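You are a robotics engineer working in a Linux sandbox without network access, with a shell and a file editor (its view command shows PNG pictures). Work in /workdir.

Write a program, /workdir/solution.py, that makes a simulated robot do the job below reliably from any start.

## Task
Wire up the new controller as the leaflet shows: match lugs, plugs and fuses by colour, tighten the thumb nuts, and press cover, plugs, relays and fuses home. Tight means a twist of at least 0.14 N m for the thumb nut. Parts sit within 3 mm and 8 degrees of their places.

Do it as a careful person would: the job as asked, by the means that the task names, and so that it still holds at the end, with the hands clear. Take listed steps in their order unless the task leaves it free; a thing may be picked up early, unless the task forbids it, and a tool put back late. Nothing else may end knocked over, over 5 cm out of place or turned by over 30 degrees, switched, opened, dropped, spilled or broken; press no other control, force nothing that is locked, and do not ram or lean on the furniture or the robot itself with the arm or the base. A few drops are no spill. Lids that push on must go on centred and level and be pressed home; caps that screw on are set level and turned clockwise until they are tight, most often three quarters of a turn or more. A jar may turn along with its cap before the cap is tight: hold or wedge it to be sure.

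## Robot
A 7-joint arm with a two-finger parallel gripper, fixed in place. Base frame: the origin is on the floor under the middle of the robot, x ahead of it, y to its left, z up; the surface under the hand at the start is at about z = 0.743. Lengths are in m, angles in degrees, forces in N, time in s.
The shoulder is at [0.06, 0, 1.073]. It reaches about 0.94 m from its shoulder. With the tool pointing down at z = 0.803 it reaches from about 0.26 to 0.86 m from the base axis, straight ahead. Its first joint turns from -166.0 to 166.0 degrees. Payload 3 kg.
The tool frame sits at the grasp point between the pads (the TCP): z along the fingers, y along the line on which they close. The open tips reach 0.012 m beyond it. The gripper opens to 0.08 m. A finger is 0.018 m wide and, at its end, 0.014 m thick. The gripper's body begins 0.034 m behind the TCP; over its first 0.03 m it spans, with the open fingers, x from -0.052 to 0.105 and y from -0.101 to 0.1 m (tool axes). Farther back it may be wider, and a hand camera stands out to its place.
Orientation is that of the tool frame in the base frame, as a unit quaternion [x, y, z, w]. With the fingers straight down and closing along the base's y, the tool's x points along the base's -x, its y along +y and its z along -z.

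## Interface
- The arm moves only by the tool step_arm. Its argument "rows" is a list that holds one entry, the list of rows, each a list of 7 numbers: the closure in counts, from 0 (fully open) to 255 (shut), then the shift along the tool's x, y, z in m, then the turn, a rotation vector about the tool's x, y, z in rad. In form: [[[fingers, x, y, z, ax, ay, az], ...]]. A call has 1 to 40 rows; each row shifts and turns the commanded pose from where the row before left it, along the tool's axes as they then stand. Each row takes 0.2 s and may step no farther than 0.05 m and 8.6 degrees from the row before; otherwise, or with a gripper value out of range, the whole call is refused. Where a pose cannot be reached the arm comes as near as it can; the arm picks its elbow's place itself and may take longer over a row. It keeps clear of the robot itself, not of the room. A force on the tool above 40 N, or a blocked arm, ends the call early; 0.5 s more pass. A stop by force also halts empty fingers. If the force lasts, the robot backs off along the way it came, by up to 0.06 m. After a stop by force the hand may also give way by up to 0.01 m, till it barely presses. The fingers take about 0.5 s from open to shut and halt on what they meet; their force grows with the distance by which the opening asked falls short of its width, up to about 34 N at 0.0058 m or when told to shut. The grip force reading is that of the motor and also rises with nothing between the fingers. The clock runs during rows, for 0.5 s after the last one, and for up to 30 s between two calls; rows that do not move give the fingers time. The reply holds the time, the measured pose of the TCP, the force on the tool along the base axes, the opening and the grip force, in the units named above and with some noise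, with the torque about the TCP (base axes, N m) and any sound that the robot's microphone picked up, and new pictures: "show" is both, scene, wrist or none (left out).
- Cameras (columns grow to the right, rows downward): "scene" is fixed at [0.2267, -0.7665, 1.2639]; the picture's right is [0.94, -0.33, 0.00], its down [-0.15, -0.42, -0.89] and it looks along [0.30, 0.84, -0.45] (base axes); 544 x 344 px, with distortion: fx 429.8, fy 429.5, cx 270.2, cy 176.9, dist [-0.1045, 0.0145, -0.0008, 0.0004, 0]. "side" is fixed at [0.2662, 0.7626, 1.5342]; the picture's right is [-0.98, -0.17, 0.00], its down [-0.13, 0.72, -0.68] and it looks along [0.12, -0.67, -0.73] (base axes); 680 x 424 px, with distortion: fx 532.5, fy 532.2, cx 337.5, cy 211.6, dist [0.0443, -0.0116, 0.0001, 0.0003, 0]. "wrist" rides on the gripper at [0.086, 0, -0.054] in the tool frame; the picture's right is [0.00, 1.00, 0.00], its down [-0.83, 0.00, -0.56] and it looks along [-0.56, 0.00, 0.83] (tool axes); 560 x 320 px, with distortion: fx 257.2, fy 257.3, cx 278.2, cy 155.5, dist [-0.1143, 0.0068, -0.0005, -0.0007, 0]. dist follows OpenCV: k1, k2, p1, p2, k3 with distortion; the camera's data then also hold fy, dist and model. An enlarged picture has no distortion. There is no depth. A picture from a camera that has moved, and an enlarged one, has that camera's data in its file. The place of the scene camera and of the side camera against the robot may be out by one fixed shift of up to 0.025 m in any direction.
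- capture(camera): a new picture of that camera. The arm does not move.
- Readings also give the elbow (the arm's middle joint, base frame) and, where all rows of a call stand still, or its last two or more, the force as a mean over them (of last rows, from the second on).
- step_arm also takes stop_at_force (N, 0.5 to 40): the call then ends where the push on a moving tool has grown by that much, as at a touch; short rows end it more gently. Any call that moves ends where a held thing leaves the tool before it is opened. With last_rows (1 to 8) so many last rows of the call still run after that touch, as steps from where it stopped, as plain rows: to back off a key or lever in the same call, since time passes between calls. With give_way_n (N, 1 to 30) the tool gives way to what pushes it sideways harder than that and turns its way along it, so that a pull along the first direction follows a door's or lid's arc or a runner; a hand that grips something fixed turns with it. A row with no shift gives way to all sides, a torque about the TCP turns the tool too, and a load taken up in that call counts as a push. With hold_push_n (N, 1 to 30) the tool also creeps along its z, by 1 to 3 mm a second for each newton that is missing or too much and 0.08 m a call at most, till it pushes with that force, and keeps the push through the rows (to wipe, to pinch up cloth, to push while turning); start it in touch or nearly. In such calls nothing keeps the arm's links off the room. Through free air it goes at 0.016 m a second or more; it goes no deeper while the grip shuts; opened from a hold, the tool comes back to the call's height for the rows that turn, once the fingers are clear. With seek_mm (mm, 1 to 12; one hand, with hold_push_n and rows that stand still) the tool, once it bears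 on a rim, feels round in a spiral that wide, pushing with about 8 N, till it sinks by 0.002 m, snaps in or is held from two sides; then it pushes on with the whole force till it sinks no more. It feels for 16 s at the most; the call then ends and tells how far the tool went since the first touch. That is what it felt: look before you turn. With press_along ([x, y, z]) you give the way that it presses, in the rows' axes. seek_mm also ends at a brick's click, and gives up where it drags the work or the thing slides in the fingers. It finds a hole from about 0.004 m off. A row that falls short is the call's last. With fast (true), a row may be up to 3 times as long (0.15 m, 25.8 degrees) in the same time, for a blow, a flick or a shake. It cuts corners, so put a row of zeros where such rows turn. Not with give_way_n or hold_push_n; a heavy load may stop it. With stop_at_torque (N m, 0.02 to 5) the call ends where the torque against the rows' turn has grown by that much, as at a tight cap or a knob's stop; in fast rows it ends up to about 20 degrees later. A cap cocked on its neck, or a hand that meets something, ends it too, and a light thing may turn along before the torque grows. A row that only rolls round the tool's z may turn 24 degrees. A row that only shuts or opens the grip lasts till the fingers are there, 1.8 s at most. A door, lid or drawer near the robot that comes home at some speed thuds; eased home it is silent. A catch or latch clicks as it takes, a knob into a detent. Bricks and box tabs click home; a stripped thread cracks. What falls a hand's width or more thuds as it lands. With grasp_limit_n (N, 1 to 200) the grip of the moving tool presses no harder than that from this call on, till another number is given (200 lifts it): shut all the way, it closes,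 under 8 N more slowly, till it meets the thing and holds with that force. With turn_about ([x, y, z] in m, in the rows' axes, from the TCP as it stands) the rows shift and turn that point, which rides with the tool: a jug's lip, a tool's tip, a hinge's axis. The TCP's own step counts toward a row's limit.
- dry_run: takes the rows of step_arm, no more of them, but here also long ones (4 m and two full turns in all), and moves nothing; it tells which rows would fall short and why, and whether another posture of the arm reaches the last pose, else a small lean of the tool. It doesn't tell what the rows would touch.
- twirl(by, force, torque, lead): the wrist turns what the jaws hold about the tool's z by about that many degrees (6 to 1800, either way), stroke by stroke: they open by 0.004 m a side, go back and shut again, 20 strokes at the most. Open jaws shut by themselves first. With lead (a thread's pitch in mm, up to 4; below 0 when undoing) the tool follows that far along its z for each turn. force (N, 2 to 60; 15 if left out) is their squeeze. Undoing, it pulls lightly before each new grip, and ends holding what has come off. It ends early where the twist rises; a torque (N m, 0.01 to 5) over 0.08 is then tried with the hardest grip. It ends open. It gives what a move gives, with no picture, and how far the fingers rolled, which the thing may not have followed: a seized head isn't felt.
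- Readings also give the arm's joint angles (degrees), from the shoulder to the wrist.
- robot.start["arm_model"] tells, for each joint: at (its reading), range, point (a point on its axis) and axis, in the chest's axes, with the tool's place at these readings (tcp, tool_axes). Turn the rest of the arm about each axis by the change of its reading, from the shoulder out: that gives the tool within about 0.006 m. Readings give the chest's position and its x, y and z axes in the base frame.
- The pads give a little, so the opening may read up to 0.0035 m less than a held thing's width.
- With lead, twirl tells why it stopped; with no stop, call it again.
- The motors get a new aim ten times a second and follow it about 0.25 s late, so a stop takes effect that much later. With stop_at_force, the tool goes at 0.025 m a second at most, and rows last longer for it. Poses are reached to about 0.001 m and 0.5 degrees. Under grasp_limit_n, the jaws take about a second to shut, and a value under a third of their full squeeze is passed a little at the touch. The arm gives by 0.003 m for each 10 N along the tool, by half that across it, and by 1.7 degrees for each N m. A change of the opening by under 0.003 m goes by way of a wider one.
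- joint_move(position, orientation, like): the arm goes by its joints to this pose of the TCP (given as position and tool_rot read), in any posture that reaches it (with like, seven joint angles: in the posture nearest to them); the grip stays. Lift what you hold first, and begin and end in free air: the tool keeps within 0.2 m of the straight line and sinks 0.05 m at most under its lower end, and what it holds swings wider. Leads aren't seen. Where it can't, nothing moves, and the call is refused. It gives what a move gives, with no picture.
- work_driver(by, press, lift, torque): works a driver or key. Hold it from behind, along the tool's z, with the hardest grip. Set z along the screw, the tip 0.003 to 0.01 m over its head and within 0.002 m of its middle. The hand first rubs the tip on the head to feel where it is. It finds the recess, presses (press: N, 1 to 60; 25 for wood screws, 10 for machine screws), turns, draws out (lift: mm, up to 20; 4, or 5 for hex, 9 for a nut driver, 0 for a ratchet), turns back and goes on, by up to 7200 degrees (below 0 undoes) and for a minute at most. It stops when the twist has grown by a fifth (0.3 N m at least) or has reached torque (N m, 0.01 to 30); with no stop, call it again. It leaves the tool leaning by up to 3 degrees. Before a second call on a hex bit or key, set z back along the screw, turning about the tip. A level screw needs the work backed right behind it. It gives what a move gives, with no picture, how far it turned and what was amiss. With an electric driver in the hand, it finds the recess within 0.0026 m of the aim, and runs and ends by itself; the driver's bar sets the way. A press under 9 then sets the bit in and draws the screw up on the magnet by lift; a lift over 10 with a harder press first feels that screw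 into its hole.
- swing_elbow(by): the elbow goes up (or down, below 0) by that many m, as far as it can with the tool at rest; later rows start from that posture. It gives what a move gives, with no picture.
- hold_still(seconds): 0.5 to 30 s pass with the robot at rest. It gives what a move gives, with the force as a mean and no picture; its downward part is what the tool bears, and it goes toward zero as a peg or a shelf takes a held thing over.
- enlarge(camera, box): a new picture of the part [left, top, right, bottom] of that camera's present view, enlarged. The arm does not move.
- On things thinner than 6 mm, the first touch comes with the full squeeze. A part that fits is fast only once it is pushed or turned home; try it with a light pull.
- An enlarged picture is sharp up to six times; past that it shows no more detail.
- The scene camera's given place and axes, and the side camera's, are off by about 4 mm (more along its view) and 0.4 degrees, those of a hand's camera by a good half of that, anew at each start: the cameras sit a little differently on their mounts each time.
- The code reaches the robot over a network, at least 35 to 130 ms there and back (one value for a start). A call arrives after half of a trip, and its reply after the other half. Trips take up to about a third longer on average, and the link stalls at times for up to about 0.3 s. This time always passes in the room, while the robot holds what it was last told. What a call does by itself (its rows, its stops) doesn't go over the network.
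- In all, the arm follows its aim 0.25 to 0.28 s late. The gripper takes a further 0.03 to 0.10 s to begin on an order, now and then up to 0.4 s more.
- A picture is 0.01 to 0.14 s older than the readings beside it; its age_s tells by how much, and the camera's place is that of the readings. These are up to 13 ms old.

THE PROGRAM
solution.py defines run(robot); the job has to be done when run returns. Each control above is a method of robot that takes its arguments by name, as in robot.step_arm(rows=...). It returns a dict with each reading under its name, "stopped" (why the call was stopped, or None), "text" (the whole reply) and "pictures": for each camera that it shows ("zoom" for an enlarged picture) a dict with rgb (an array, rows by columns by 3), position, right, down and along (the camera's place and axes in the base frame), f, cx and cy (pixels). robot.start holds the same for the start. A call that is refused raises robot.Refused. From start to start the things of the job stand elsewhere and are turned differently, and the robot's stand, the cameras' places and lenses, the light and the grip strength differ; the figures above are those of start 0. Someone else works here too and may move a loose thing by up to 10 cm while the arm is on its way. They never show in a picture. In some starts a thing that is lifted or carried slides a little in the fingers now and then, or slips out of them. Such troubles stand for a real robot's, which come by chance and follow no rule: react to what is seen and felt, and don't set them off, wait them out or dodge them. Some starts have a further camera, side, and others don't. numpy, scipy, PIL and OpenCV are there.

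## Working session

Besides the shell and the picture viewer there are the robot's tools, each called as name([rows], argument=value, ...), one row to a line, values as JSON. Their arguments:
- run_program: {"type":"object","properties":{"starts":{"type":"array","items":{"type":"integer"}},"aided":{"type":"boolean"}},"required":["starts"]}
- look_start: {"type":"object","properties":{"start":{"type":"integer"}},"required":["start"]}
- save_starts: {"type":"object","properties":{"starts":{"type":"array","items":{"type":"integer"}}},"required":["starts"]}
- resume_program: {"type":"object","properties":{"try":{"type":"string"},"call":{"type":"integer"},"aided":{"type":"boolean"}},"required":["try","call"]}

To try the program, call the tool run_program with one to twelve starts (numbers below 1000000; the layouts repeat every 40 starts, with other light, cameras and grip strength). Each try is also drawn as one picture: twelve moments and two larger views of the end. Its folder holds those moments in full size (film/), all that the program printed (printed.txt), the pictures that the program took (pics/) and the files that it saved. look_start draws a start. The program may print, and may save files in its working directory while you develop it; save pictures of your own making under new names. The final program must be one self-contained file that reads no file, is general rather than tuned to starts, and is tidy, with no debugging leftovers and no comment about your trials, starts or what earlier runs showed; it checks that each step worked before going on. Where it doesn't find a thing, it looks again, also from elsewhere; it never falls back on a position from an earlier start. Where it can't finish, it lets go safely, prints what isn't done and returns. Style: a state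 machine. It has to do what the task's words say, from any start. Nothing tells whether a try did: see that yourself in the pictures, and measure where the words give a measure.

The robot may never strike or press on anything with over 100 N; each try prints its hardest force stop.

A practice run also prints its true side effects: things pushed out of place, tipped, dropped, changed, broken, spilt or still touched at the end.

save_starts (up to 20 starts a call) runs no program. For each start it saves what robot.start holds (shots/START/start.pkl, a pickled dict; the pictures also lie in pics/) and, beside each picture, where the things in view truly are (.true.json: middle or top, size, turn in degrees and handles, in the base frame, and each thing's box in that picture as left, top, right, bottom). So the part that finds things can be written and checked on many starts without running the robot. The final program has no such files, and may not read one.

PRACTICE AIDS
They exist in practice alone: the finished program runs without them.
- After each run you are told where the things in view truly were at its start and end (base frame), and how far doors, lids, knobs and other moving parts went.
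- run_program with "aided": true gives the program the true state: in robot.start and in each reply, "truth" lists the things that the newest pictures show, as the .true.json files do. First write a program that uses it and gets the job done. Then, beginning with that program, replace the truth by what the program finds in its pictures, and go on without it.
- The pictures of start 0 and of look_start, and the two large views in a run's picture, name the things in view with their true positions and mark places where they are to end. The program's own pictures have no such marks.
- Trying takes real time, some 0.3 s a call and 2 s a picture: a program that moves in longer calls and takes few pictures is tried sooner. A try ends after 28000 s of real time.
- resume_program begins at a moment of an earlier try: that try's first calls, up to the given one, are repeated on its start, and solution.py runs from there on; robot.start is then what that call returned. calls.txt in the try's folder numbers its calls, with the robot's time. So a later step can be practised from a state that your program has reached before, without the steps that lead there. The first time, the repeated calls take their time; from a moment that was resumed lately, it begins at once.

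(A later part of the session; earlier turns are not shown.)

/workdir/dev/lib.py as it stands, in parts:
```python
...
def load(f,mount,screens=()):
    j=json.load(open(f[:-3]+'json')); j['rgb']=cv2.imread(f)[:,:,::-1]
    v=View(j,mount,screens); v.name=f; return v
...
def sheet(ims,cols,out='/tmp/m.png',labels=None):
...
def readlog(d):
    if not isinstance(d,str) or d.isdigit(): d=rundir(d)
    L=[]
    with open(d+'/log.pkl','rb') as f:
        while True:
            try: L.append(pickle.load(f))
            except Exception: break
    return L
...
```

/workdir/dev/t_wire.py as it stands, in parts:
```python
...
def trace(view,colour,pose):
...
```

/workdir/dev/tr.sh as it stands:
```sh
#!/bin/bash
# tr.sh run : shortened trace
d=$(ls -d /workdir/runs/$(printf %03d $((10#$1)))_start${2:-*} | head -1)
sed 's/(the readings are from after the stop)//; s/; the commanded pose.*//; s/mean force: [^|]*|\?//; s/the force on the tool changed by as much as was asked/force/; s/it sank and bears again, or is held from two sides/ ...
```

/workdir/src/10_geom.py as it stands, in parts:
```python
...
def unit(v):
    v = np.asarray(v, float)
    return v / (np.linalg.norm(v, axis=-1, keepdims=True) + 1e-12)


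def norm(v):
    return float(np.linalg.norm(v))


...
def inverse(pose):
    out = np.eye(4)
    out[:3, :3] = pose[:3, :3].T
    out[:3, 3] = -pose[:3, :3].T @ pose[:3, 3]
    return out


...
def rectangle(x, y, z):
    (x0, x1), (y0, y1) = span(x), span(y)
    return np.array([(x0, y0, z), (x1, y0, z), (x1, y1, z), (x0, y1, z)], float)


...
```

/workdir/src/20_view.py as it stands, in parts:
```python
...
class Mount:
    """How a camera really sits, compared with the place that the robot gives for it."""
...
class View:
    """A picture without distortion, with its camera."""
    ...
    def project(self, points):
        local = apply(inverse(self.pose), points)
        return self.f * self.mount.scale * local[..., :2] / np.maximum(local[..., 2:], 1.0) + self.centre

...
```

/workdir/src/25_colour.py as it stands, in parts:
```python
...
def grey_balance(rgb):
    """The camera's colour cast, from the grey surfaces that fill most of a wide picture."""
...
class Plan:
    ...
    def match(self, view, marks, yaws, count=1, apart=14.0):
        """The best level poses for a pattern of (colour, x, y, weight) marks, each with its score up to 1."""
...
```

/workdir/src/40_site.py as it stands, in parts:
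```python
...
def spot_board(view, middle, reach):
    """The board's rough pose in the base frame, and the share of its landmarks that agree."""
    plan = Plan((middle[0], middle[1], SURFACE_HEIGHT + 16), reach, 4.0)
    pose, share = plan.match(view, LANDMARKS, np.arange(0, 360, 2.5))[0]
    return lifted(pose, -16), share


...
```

View /tmp/m.png

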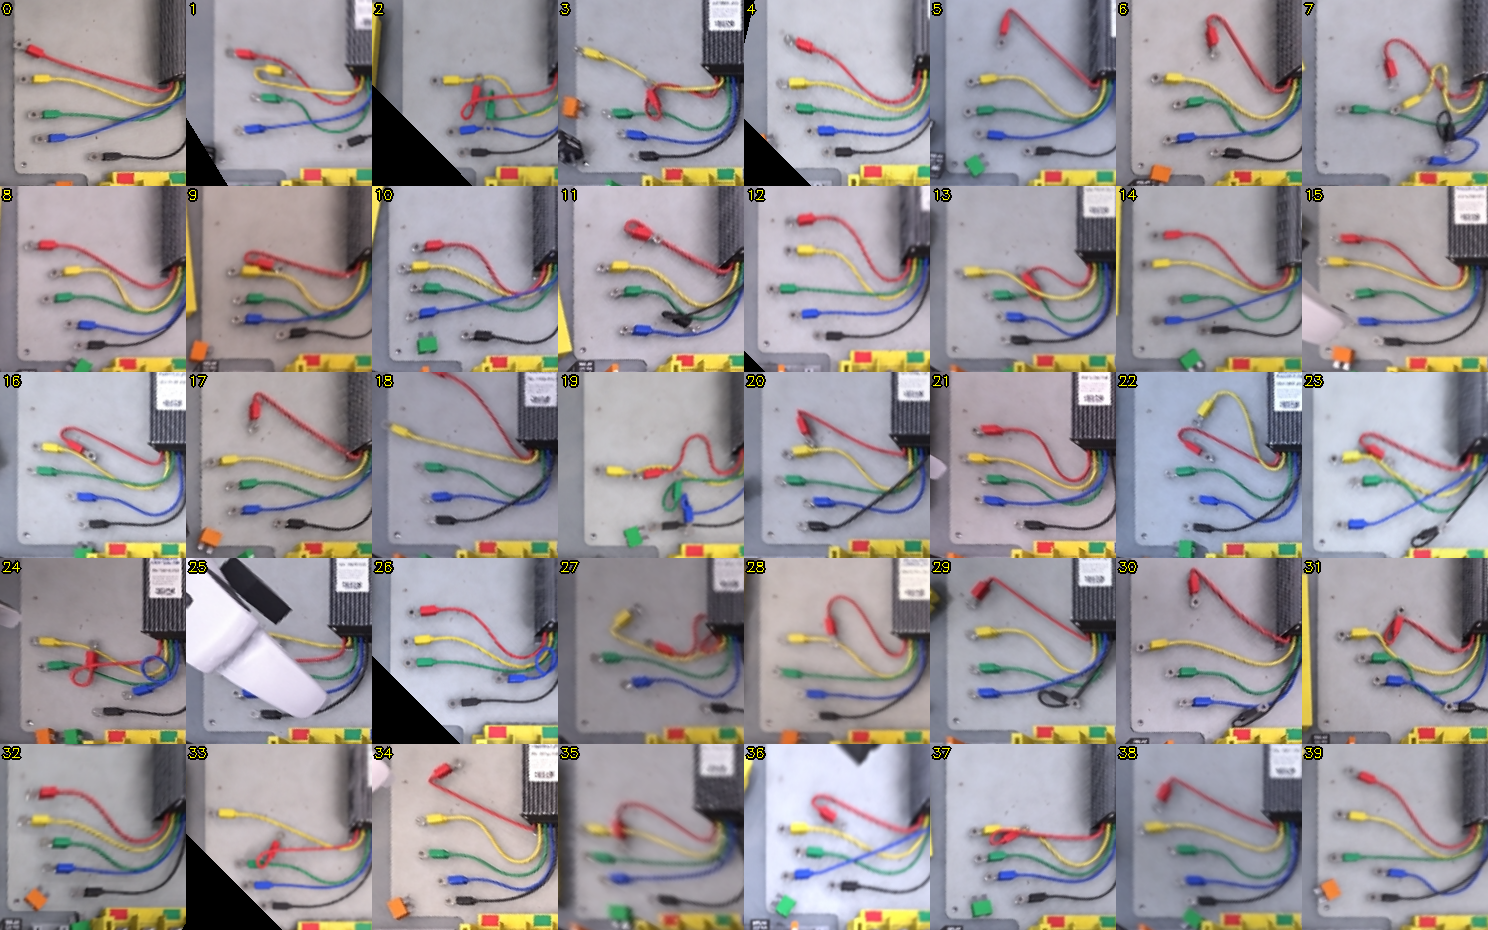

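```bash
cd /workdir/dev && cat > t_post.py <<'EOF'
from lib import *
for s in [0,3,4,9,16,18,19,22,29,30]:
    L=[e for e in readlog(f'/workdir/runs/020_start{s}') if e['kind']=='move']; last=0; o=[]
    for e in L:
        j=np.array(e['reply']['joint angles'])
        if abs(j[2]-last)>22:
            last=j[2]; o.append(f"#{e['n']} r{norm(e['reply']['position'][:2]):.2f} z{e['pose'][2,3]:.0f} j{np.round(j).astype(int).tolist()}")
    print(s,'base',np.round(L[-1]['mount']['to_work'][:2,3]),len(o),'; '.join(o[:7]))
EOF
python t_post.py; ./tr.sh 20 22 | awk '/#46[2-9] /,/#512 /' | grep -v view | cut -c1-175 | tail -42 | awk 'NR<12 || /stop/'
```

```text
0 base [-375.  -50.] 109 #7 r0.40 z129 j[8, -14, -39, 170, -19, 14, -13]; #9 r0.40 z109 j[33, -9, -62, 165, -23, 21, -96]; #11 r0.42 z100 j[48, 6, -7, 150, -38, 45, -31]; #17 r0.53 z108 j[30, 14, 19, 141, -2, 22, -44]; #27 r0.39 z236 j[3, -39, 46, 161, 33, 51, 20]; #37 r0.55 z101 j[-46, 57, 75, 130, -66, 61, -115]; #39 r0.39 z237 j[-95, 38, 137, 161, -35, 52, 71]
3 base [-525.   49.] 82 #13 r0.52 z237 j[56, -2, 24, 136, -2, 44, 36]; #19 r0.58 z108 j[22, 43, 58, 118, -45, 52, -125]; #21 r0.64 z99 j[58, 30, 11, 114, -17, 35, 78]; #23 r0.64 z97 j[34, 37, 36, 113, -30, 36, -26]; #31 r0.54 z111 j[-4, 37, 64, 133, -53, 38, -9]; #35 r0.48 z236 j[-47, 21, 116, 144, -28, 46, 45]; #39 r0.71 z89 j[-81, -48, 142, 96, 43, 48, -71]
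4 base [-575.   -0.] 99 #15 r0.64 z98 j[45, 35, 30, 113, -23, 34, -30]; #23 r0.65 z109 j[42, 50, 52, 99, -43, 59, -130]; #27 r0.56 z89 j[44, 22, 19, 131, -25, 28, 84]; #29 r0.56 z88 j[19, 29, 42, 131, -35, 28, -20]; #44 r0.65 z63 j[41, 37, 20, 111, -20, 36, 119]; #85 r0.73 z65 j[66, 47, -2, 89, 2, 44, 112]; #121 r0.68 z237 j[42, 22, 23, 105, -12, 52, 25]
9 base [-475.  100.] 90 #13 r0.47 z99 j[40, 13, 24, 143, -57, 44, -38]; #23 r0.49 z109 j[5, 26, 62, 139, -35, 38, -129]; #25 r0.50 z113 j[48, 12, 21, 142, -20, 26, 82]; #29 r0.50 z114 j[23, 16, 44, 143, -19, 24, -31]; #35 r0.44 z91 j[-42, -30, 107, 153, 58, 29, 27]; #39 r0.42 z91 j[-78, -6, 134, 156, 18, 25, -166]; #49 r0.56 z236 j[-40, -34, 91, 129, 43, 55, -20]
16 base [-475.  150.] 95 #19 r0.49 z114 j[41, 9, 23, 147, -1, 21, -43]; #27 r0.56 z113 j[26, 29, 47, 125, -28, 42, -135]; #35 r0.49 z88 j[-31, 52, 74, 139, -66, 54, -112]; #37 r0.41 z235 j[-75, 34, 130, 157, -35, 49, 39]; #140 r0.38 z236 j[11, -44, 53, 160, 43, 55, -16]; #143 r0.40 z72 j[-46, -15, 123, 158, 43, 19, -31]; #157 r0.53 z44 j[-134, -24, 159, 140, 26, 19, -209]
18 base [-375.   50.] 36 #1 r0.47 z265 j[-4, 7, -64, 122, -6, 82, -22]; #5 r0.39 z110 j[62, 15, -100, 163, 39, 24, 45]; #7 r0.45 z130 j[41, -4, -128, 153, 6, 18, -48]; #11 r0.39 z100 j[73, 20, -93, 165, -25, 23, -57]; #13 r0.39 z237 j[126, 47, -130, 163, 41, 56, 7]; #17 r0.43 z109 j[79, 12, -90, 161, 24, 18, 42]; #21 r0.42 z109 j[103, 4, -118, 160, 12, 27, -171]
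19 base [-425.   -0.] 114 #5 r0.45 z110 j[85, 4, -23, 153, 5, 23, 88]; #9 r0.46 z128 j[68, -2, -45, 160, 6, 15, -27]; #13 r0.45 z100 j[100, 12, -20, 143, -36, 43, -39]; #23 r0.49 z113 j[70, 12, 14, 139, -1, 33, -153]; #25 r0.60 z109 j[112, 28, -26, 120, 13, 33, 58]; #27 r0.60 z108 j[86, 25, 1, 120, 6, 31, -48]; #35 r0.52 z91 j[34, 20, 35, 140, -21, 21, -29]
22 base [-475.   50.] 90 #17 r0.52 z109 j[42, 18, 31, 138, -14, 24, -35]; #21 r0.62 z109 j[75, 28, 7, 115, -14, 36, 75]; #23 r0.63 z109 j[51, 33, 32, 115, -23, 35, -30]; #31 r0.53 z88 j[-2, 38, 60, 135, -56, 34, -7]; #35 r0.43 z236 j[-56, 28, 126, 151, -33, 48, 51]; #43 r0.57 z237 j[-41, -19, 100, 129, 25, 48, -2]; #48 r0.55 z29 j[-60, -51, 124, 127, 70, 44, 65]
29 base [-425.   50.] 32 #19 r0.56 z110 j[54, 22, 25, 129, -12, 28, -36]; #23 r0.57 z98 j[79, 22, 0, 128, -10, 28, 74]; #25 r0.57 z98 j[50, 26, 28, 127, -18, 28, -32]; #31 r0.41 z89 j[-42, -13, 114, 159, 27, 16, 50]; #33 r0.42 z89 j[-66, -7, 138, 159, 32, 14, -67]; #57 r0.45 z234 j[-6, -32, 61, 151, 37, 50, -19]; #63 r0.52 z66 j[-79, -27, 138, 138, 38, 28, -84]
30 base [-475.  150.] 103 #17 r0.43 z235 j[50, -18, 22, 153, 8, 42, 21]; #21 r0.49 z114 j[17, 12, 45, 147, -14, 22, -34]; #25 r0.55 z98 j[54, 19, 14, 133, -20, 28, 81]; #27 r0.55 z98 j[28, 25, 40, 133, -28, 27, -25]; #33 r0.47 z88 j[-49, -39, 109, 146, 64, 35, 23]; #37 r0.45 z88 j[-82, -12, 135, 150, 25, 28, -173]; #71 r0.56 z235 j[-103, 11, 101, 136, -13, 44, -39]
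 #473 t789 pick_up p[-88.5 282.8 21.1] y7 l0 d[0.1 0.7 0.7] F[-0.1 0.9 0.3] w19.5/45 
 #474 t790 pick_up p[-87. 282.4 65.5] y6 l0 d[1.7 0.3 0.1] F[0.3 0.3 0. ] w19.5/45 
 #475 t793 travel<carry p[2.7 85.9 67. ] y1 l1 d[2.6 2. 1. ] F[1.2 -0.4 0.4] w19.5/46 
 fit pose_in_hand q0.93 at[3.5 86.2 42.3] moved[0.9 0.3 0.3 0.3 -0.6 0. ]
== put_in thumb nut on the red stud (after call 476, cpu 21)
 #477 t794 settle<install p[1.8 85.5 55.4] y1 l0 d[2.3 1.8 1.7] F[-0.2 0.1 -0.1] w19.5/45 
 #478 t795 settle<install p[-0.5 83.5 53.7] y0 l0 d[-0.1 -0.2 -0. ] F[-0.4 -0.8 0.1] w19.5/45 
 #479 t796 touch<install p[0.3 83.9 49.7] y-0 l0 d[0. 0. 0.] F[2.4 1.1 1. ] w19.4/45 stop 3: force
 #480 t798 roll_to<install p[-0.1 83.6 49.4] y-96 l0 d[0. 0. 0.] F[2.9 2.8 3.9] w19.4/45 
 #481 t799 run_down<install p[-0.2 83.5 49.6] y-96 l0 d[-0.1 -0.1 0.2] F[-0.1 0.8 -0.2] w27.9/0 
 #482 t800 settle<run_down p[0.1 83.5 42.5] y-96 l0 d[0.1 -0.4 -1.3] F[0.1 0.1 -0.4] w27.9/0 
 #484 t804 roll_to<run_down p[6.5 79.9 43. ] y143 l0 d[0. 0. 0.] F[-2.9 2.2 2.1] w28.2/0 stop 13: the force on the tool passed its limit at 40 N 
 #486 t806 roll_to<run_down p[4.1 76.2 43.2] y116 l0 d[0. 0. 0.] F[-1.7 1.7 1.8] w20.3/12 stop 3: the torque grew by the amount asked
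```

```bash
cd /workdir/dev && cat > jt.py <<'EOF'
from lib import *
def swivel(e):
    r=e['reply']; S=np.array([0.06,0,r['chest position'][2]]); R=Rotation.from_quat(r['tool_rot']).as_matrix(); W=np.array(r['position'])-0.21*R[:,2]
    a=unit(W-S); E=np.array(r['elbow'])-S; up=unit(Z-a*(a@Z)); return np.degrees(np.arctan2(E@np.cross(up,a),E@up))
if __name__=='__main__':
  for a in sys.argv[2:]:
    s,n0,n1=map(int,a.split(':')[:3]); last=None
    for e in readlog(f'/workdir/runs/{int(sys.argv[1]):03d}_start{s}'):
        if e['kind']=='move' and n0<=e['n']<=n1:
            j=np.array(e['reply']['joint angles'])
            if last is None or np.abs(j-last).max()>8: print(s,e['n'],f"t{e['reply']['clock']:.1f}",np.round(e['pose'][:3,3]).astype(int),np.round(j).astype(int).tolist(),'sw',round(swivel(e)),(e['reply']['stopped'] or '')[:50]); last=j
EOF
python jt.py 20 22:468:490 22:395:425 0:68:82; grep -m1 "#81 " ../runs/020_start0/trace.txt | cut -c100-700; python - <<'EOF'
from lib import *
L=readlog('/workdir/runs/020_start22'); m=L[0]['start']['arm_model']; print(m['range'],m['at'],np.round(m['point'],3).tolist()); print([e for e in L if e['kind']=='move'][50]['reply']['text'][-330:])
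EOF
```

```text
22 469 t784.5 [-90 280  34] [46, 25, 30, 145, -41, 18, 62] sw -17 
22 475 t793.0 [ 3 86 67] [19, 18, 31, 147, -29, 19, 30] sw -12 
22 480 t798.0 [ 0 84 49] [42, 18, 10, 148, -12, 15, 115] sw -4 
22 484 t804.0 [ 6 80 43] [-3, 32, 48, 142, -57, 28, -94] sw -29 stopped in row 13: the force on the tool passed it
22 486 t806.4 [ 4 76 43] [1, 29, 44, 143, -52, 25, -70] sw -26 stopped in row 3: the torque grew by the amount as
22 488 t808.5 [ 2 78 42] [12, 25, 35, 144, -42, 21, -23] sw -19 
22 396 t669.8 [-98 288  36] [55, 22, 24, 146, -33, 16, 25] sw -13 
22 401 t677.7 [ 3 42 62] [29, 16, 17, 148, -16, 17, 16] sw -7 
22 407 t683.6 [ 0 41 48] [53, 17, -3, 149, 5, 14, 102] sw 2 
22 411 t689.4 [ 1 41 43] [-8, 30, 48, 144, -57, 26, -147] sw -27 
22 413 t693.6 [ 0 42 43] [54, 18, -4, 148, 5, 14, 102] sw 1 
22 415 t697.8 [ 0 41 43] [-7, 30, 47, 144, -57, 26, -146] sw -28 
22 417 t702.0 [ 0 41 43] [54, 18, -4, 148, 5, 13, 102] sw 2 
22 419 t706.1 [ 0 42 43] [-7, 30, 47, 144, -57, 26, -146] sw -27 
22 421 t712.1 [ 0 42 43] [54, 18, -4, 148, 5, 14, 102] sw 2 
22 423 t717.2 [ 0 42 43] [-8, 30, 48, 144, -58, 26, -145] sw -28 
22 425 t722.0 [ 0 42 43] [53, 18, -3, 148, 4, 14, 103] sw 1 
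0 70 t126.9 [ 98 181  63] [-104, -26, 139, 139, 40, 26, -92] sw 21 
0 74 t131.1 [ 98 181  15] [-109, -34, 146, 136, 51, 23, -100] sw 25 
0 76 t133.5 [ 98 181  60] [-102, -28, 137, 139, 43, 27, -94] sw 23 
0 77 t137.0 [ 36 -42  50] [-136, -13, 148, 161, 40, 11, -208] sw 11 
0 79 t138.3 [ 36 -42  39] [-153, -14, 164, 161, 39, 7, -208] sw 9 
rce: [-0.04, 0.03, -0.04] | out of reach, approached as far as the arm can: row 2, 3, 4, 5, 6, 7, 8 (row 2: joint 3, 7 at its end (1 is at the shoulder); short by 0.0 m and 0.0 degrees)
[[-164.0, 164.0], [-99.0, 99.0], [-164.0, 164.0], [6.0, 174.0], [-164.0, 164.0], [-33.0, 179.0], [-209.0, 119.0]] [60.85, -31.72, 32.72, 143.62, 18.27, 65.01, 81.57] [[0.06, 0.0, 0.0], [0.06, 0.0, 0.0], [-0.021, -0.145, 0.269], [-0.031, -0.072, 0.305], [-0.001, 0.309, 0.214], [-0.001, 0.309, 0.214], [0.012, 0.396, 0.107]]
.7]
torque: [0.01, -0.02, 0.02]
width: 0.0191
finger_force: 0.0
joint angles: [-77.4, -37.1, 124.0, 138.1, 63.4, 33.8, -50.2]
elbow: [0.0754, 0.2341, 1.2986]
joints allow a turn about the tool's z of: [170.0, -190.0]
chest position: [-0.0001, -0.0001, 1.0729]
chest axes: [[1.0, 0.0, 0.0], [0.0, 1.0, -0.0001], [0.0, 0.0001, 1.0]]
```

```bash
cd /workdir/dev && grep -o '"name": "[^"]*"' ../shots/18/pics/*.true.json | cut -d: -f3 | sort | uniq -c | tr '\n' ' '; cat > t_leaf.py <<'EOF'
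from lib import *
ims=[];lab=[]
x0,sl,H,y0,y1=map(float,sys.argv[1:6])
for s in (0,18,1):
    st=pickle.load(open(f'/workdir/shots/{s}/start.pkl','rb'))
    for n in ('side','scene'):
        if n in st['pictures']:
            v=View(st['pictures'][n],Mount()); v.mount.cast=grey_balance(v.rgb); p,sh=spot_board(v,(0,0),1000); v.mount.to_work=inverse(p)
            im=v.rgb[:,:,::-1].astype(np.uint8).copy()
            q=np.array([(x0,y0,-3),(x0,y1,-3),(x0+sl*H,y1,H),(x0+sl*H,y0,H)])
            cv2.polylines(im,[np.int32(v.project(q))],True,(0,0,255),1); cv2.polylines(im,[np.int32(v.project(rectangle((-80,355),(-300,250),0)))],True,(255,0,0),1)
            ims.append(im); lab.append(f'{s} {n}')
sheet(ims[:4],2,labels=lab)
EOF
python t_leaf.py 372 0.7 245 -215 215
```

```text
      3  "black power lug"       3  "blue power lug"       3  "green power lug"       3  "orange hall plug"       6  "power relay"       3  "purple brake plug"       3  "red power lug"       3  "terminal cover"      15  "thumb nut"       3  "white throttle plug"       3  "yellow power lug" 
```

View /tmp/m.png

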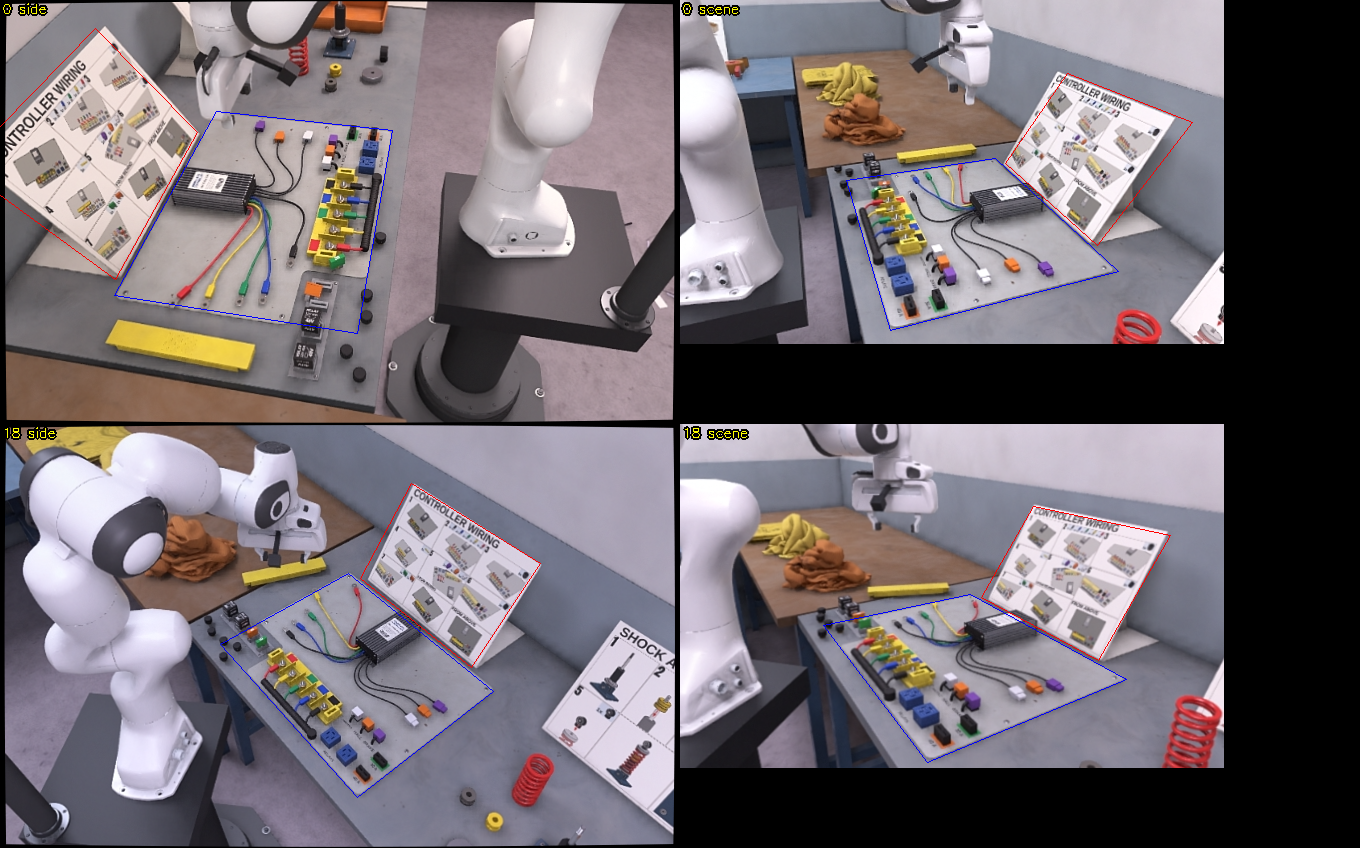

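```bash
cd /workdir && python - <<'EOF'
import re,glob,collections
Q=collections.defaultdict(list)
for f in glob.glob('runs/020_*/trace.txt'):
    part=None; cur=[]
    for l in open(f):
        m=re.match(r'   fit (\w+) q([\d.]+)',l)
        if m: cur.append((m[1],float(m[2]))); continue
        if cur:
            k=cur[0][0]; q=cur[0][1] if k=='pick_up' else max(c[1] for c in cur); Q[part,k].append(q); cur=[]
        m=re.match(r'== search (.*) \(after',l)
        if m: part='nut' if 'nut' in m[1] else m[1].split()[-1]
for k in sorted(Q,key=str):
    v=sorted(Q[k]); print(k,len(v),'low',[x for x in v if x>0.3][:14],'n<.3',sum(x<=0.3 for x in v),'med',v[len(v)//2])
EOF
grep -h "out of reach" runs/020_*/trace.txt | sed 's/.*out of reach/oor/' | cut -c1-220 | sed 's/[0-9.]\+/N/g' | sort | uniq -c | sort -rn | head -5; grep "#30[89] " runs/020_start29/trace.txt | cut -c1-300
```

```text
('cover', 'identify') 13 low [0.76, 0.84, 0.85, 0.85, 0.98, 0.98, 0.98, 0.99, 1.0, 1.0, 1.0, 1.0, 1.0] n<.3 0 med 0.98
('cover', 'pick_up') 10 low [0.49, 0.73, 0.75, 1.0, 1.0, 1.0, 1.0, 1.0, 1.0, 1.0] n<.3 0 med 1.0
('cover', 'pose_in_hand') 9 low [0.64, 0.71, 0.78, 0.79, 0.79, 0.79, 0.94, 0.99, 1.0] n<.3 0 med 0.79
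('cover', 'sits_home_in') 8 low [0.76, 0.92, 0.98, 0.98, 0.99, 0.99, 1.0, 1.0] n<.3 0 med 0.99
('lug', 'identify') 175 low [0.31, 0.31, 0.31, 0.31, 0.31, 0.31, 0.32, 0.32, 0.32, 0.32, 0.32, 0.32, 0.32, 0.32] n<.3 72 med 0.33
('lug', 'pick_up') 49 low [0.55, 0.65, 0.65, 0.67, 0.67, 0.68, 0.7, 0.7, 0.7, 0.71, 0.71, 0.72, 0.73, 0.73] n<.3 2 med 0.76
('lug', 'pose_in_hand') 44 low [0.34, 0.58, 0.63, 0.66, 0.67, 0.69, 0.7, 0.7, 0.7, 0.7, 0.72, 0.72, 0.73, 0.73] n<.3 0 med 0.76
('lug', 'turned') 43 low [0.44, 0.46, 0.52, 0.54, 0.55, 0.55, 0.59, 0.59, 0.61, 0.63, 0.63, 0.66, 0.7, 0.7] n<.3 1 med 0.74
('nut', 'identify') 143 low [0.31, 0.33, 0.33, 0.33, 0.33, 0.34, 0.35, 0.36, 0.36, 0.36, 0.36, 0.36, 0.36, 0.38] n<.3 50 med 0.42
('nut', 'pick_up') 45 low [0.67, 0.67, 0.7, 0.73, 0.73, 0.73, 0.74, 0.74, 0.76, 0.76, 0.76, 0.77, 0.77, 0.77] n<.3 3 med 0.79
('nut', 'pose_in_hand') 40 low [0.7, 0.71, 0.71, 0.73, 0.75, 0.75, 0.76, 0.77, 0.77, 0.77, 0.78, 0.78, 0.79, 0.79] n<.3 0 med 0.84
('nut', 'sits_home_in') 36 low [0.72, 0.73, 0.74, 0.75, 0.77, 0.77, 0.78, 0.8, 0.8, 0.8, 0.81, 0.82, 0.83, 0.83] n<.3 0 med 0.84
('nut', 'turned') 65 low [0.36, 0.44, 0.71, 0.76, 0.84, 0.85, 0.86, 0.87, 0.87, 0.87, 0.87, 0.88, 0.89, 0.9] n<.3 4 med 0.92
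('plug', 'identify') 53 low [0.32, 0.34, 0.38, 0.39, 0.4, 0.46, 0.83, 0.84, 0.84, 0.85, 0.86, 0.87, 0.88, 0.88] n<.3 13 med 0.88
('plug', 'pick_up') 32 low [0.89, 0.9, 0.9, 0.92, 0.92, 0.92, 0.92, 0.93, 0.93, 0.94, 0.94, 0.94, 0.94, 0.94] n<.3 0 med 0.95
('plug', 'pose_in_hand') 27 low [0.54, 0.88, 0.9, 0.91, 0.92, 0.93, 0.93, 0.94, 0.94, 0.94, 0.95, 0.95, 0.95, 0.96] n<.3 0 med 0.96
('plug', 'sits_home_in') 27 low [0.88, 0.94, 0.94, 0.95, 0.95, 0.95, 0.95, 0.95, 0.97, 0.97, 0.97, 0.97, 0.97, 0.97] n<.3 0 med 0.97
      2 oor, approached as far as the arm can: row N, N, N, N, N, N, N (row N: joint N, N at its end (N is at the shoulder); short by N m and N degrees)
      1 oor, approached as far as the arm can: row N (row N: joint N, N at its end (N is at the shoulder); short by N m and N degrees)
  #308 view 111 identify<search at [189. 367.  21.]
  #309 t410 travel<pick_up p[194.5 364.6  73.2] y-52 l0 d[ 5.9 -1.6  2.4] F[-0.3 -0.3  0.4] w53.1/0 
```

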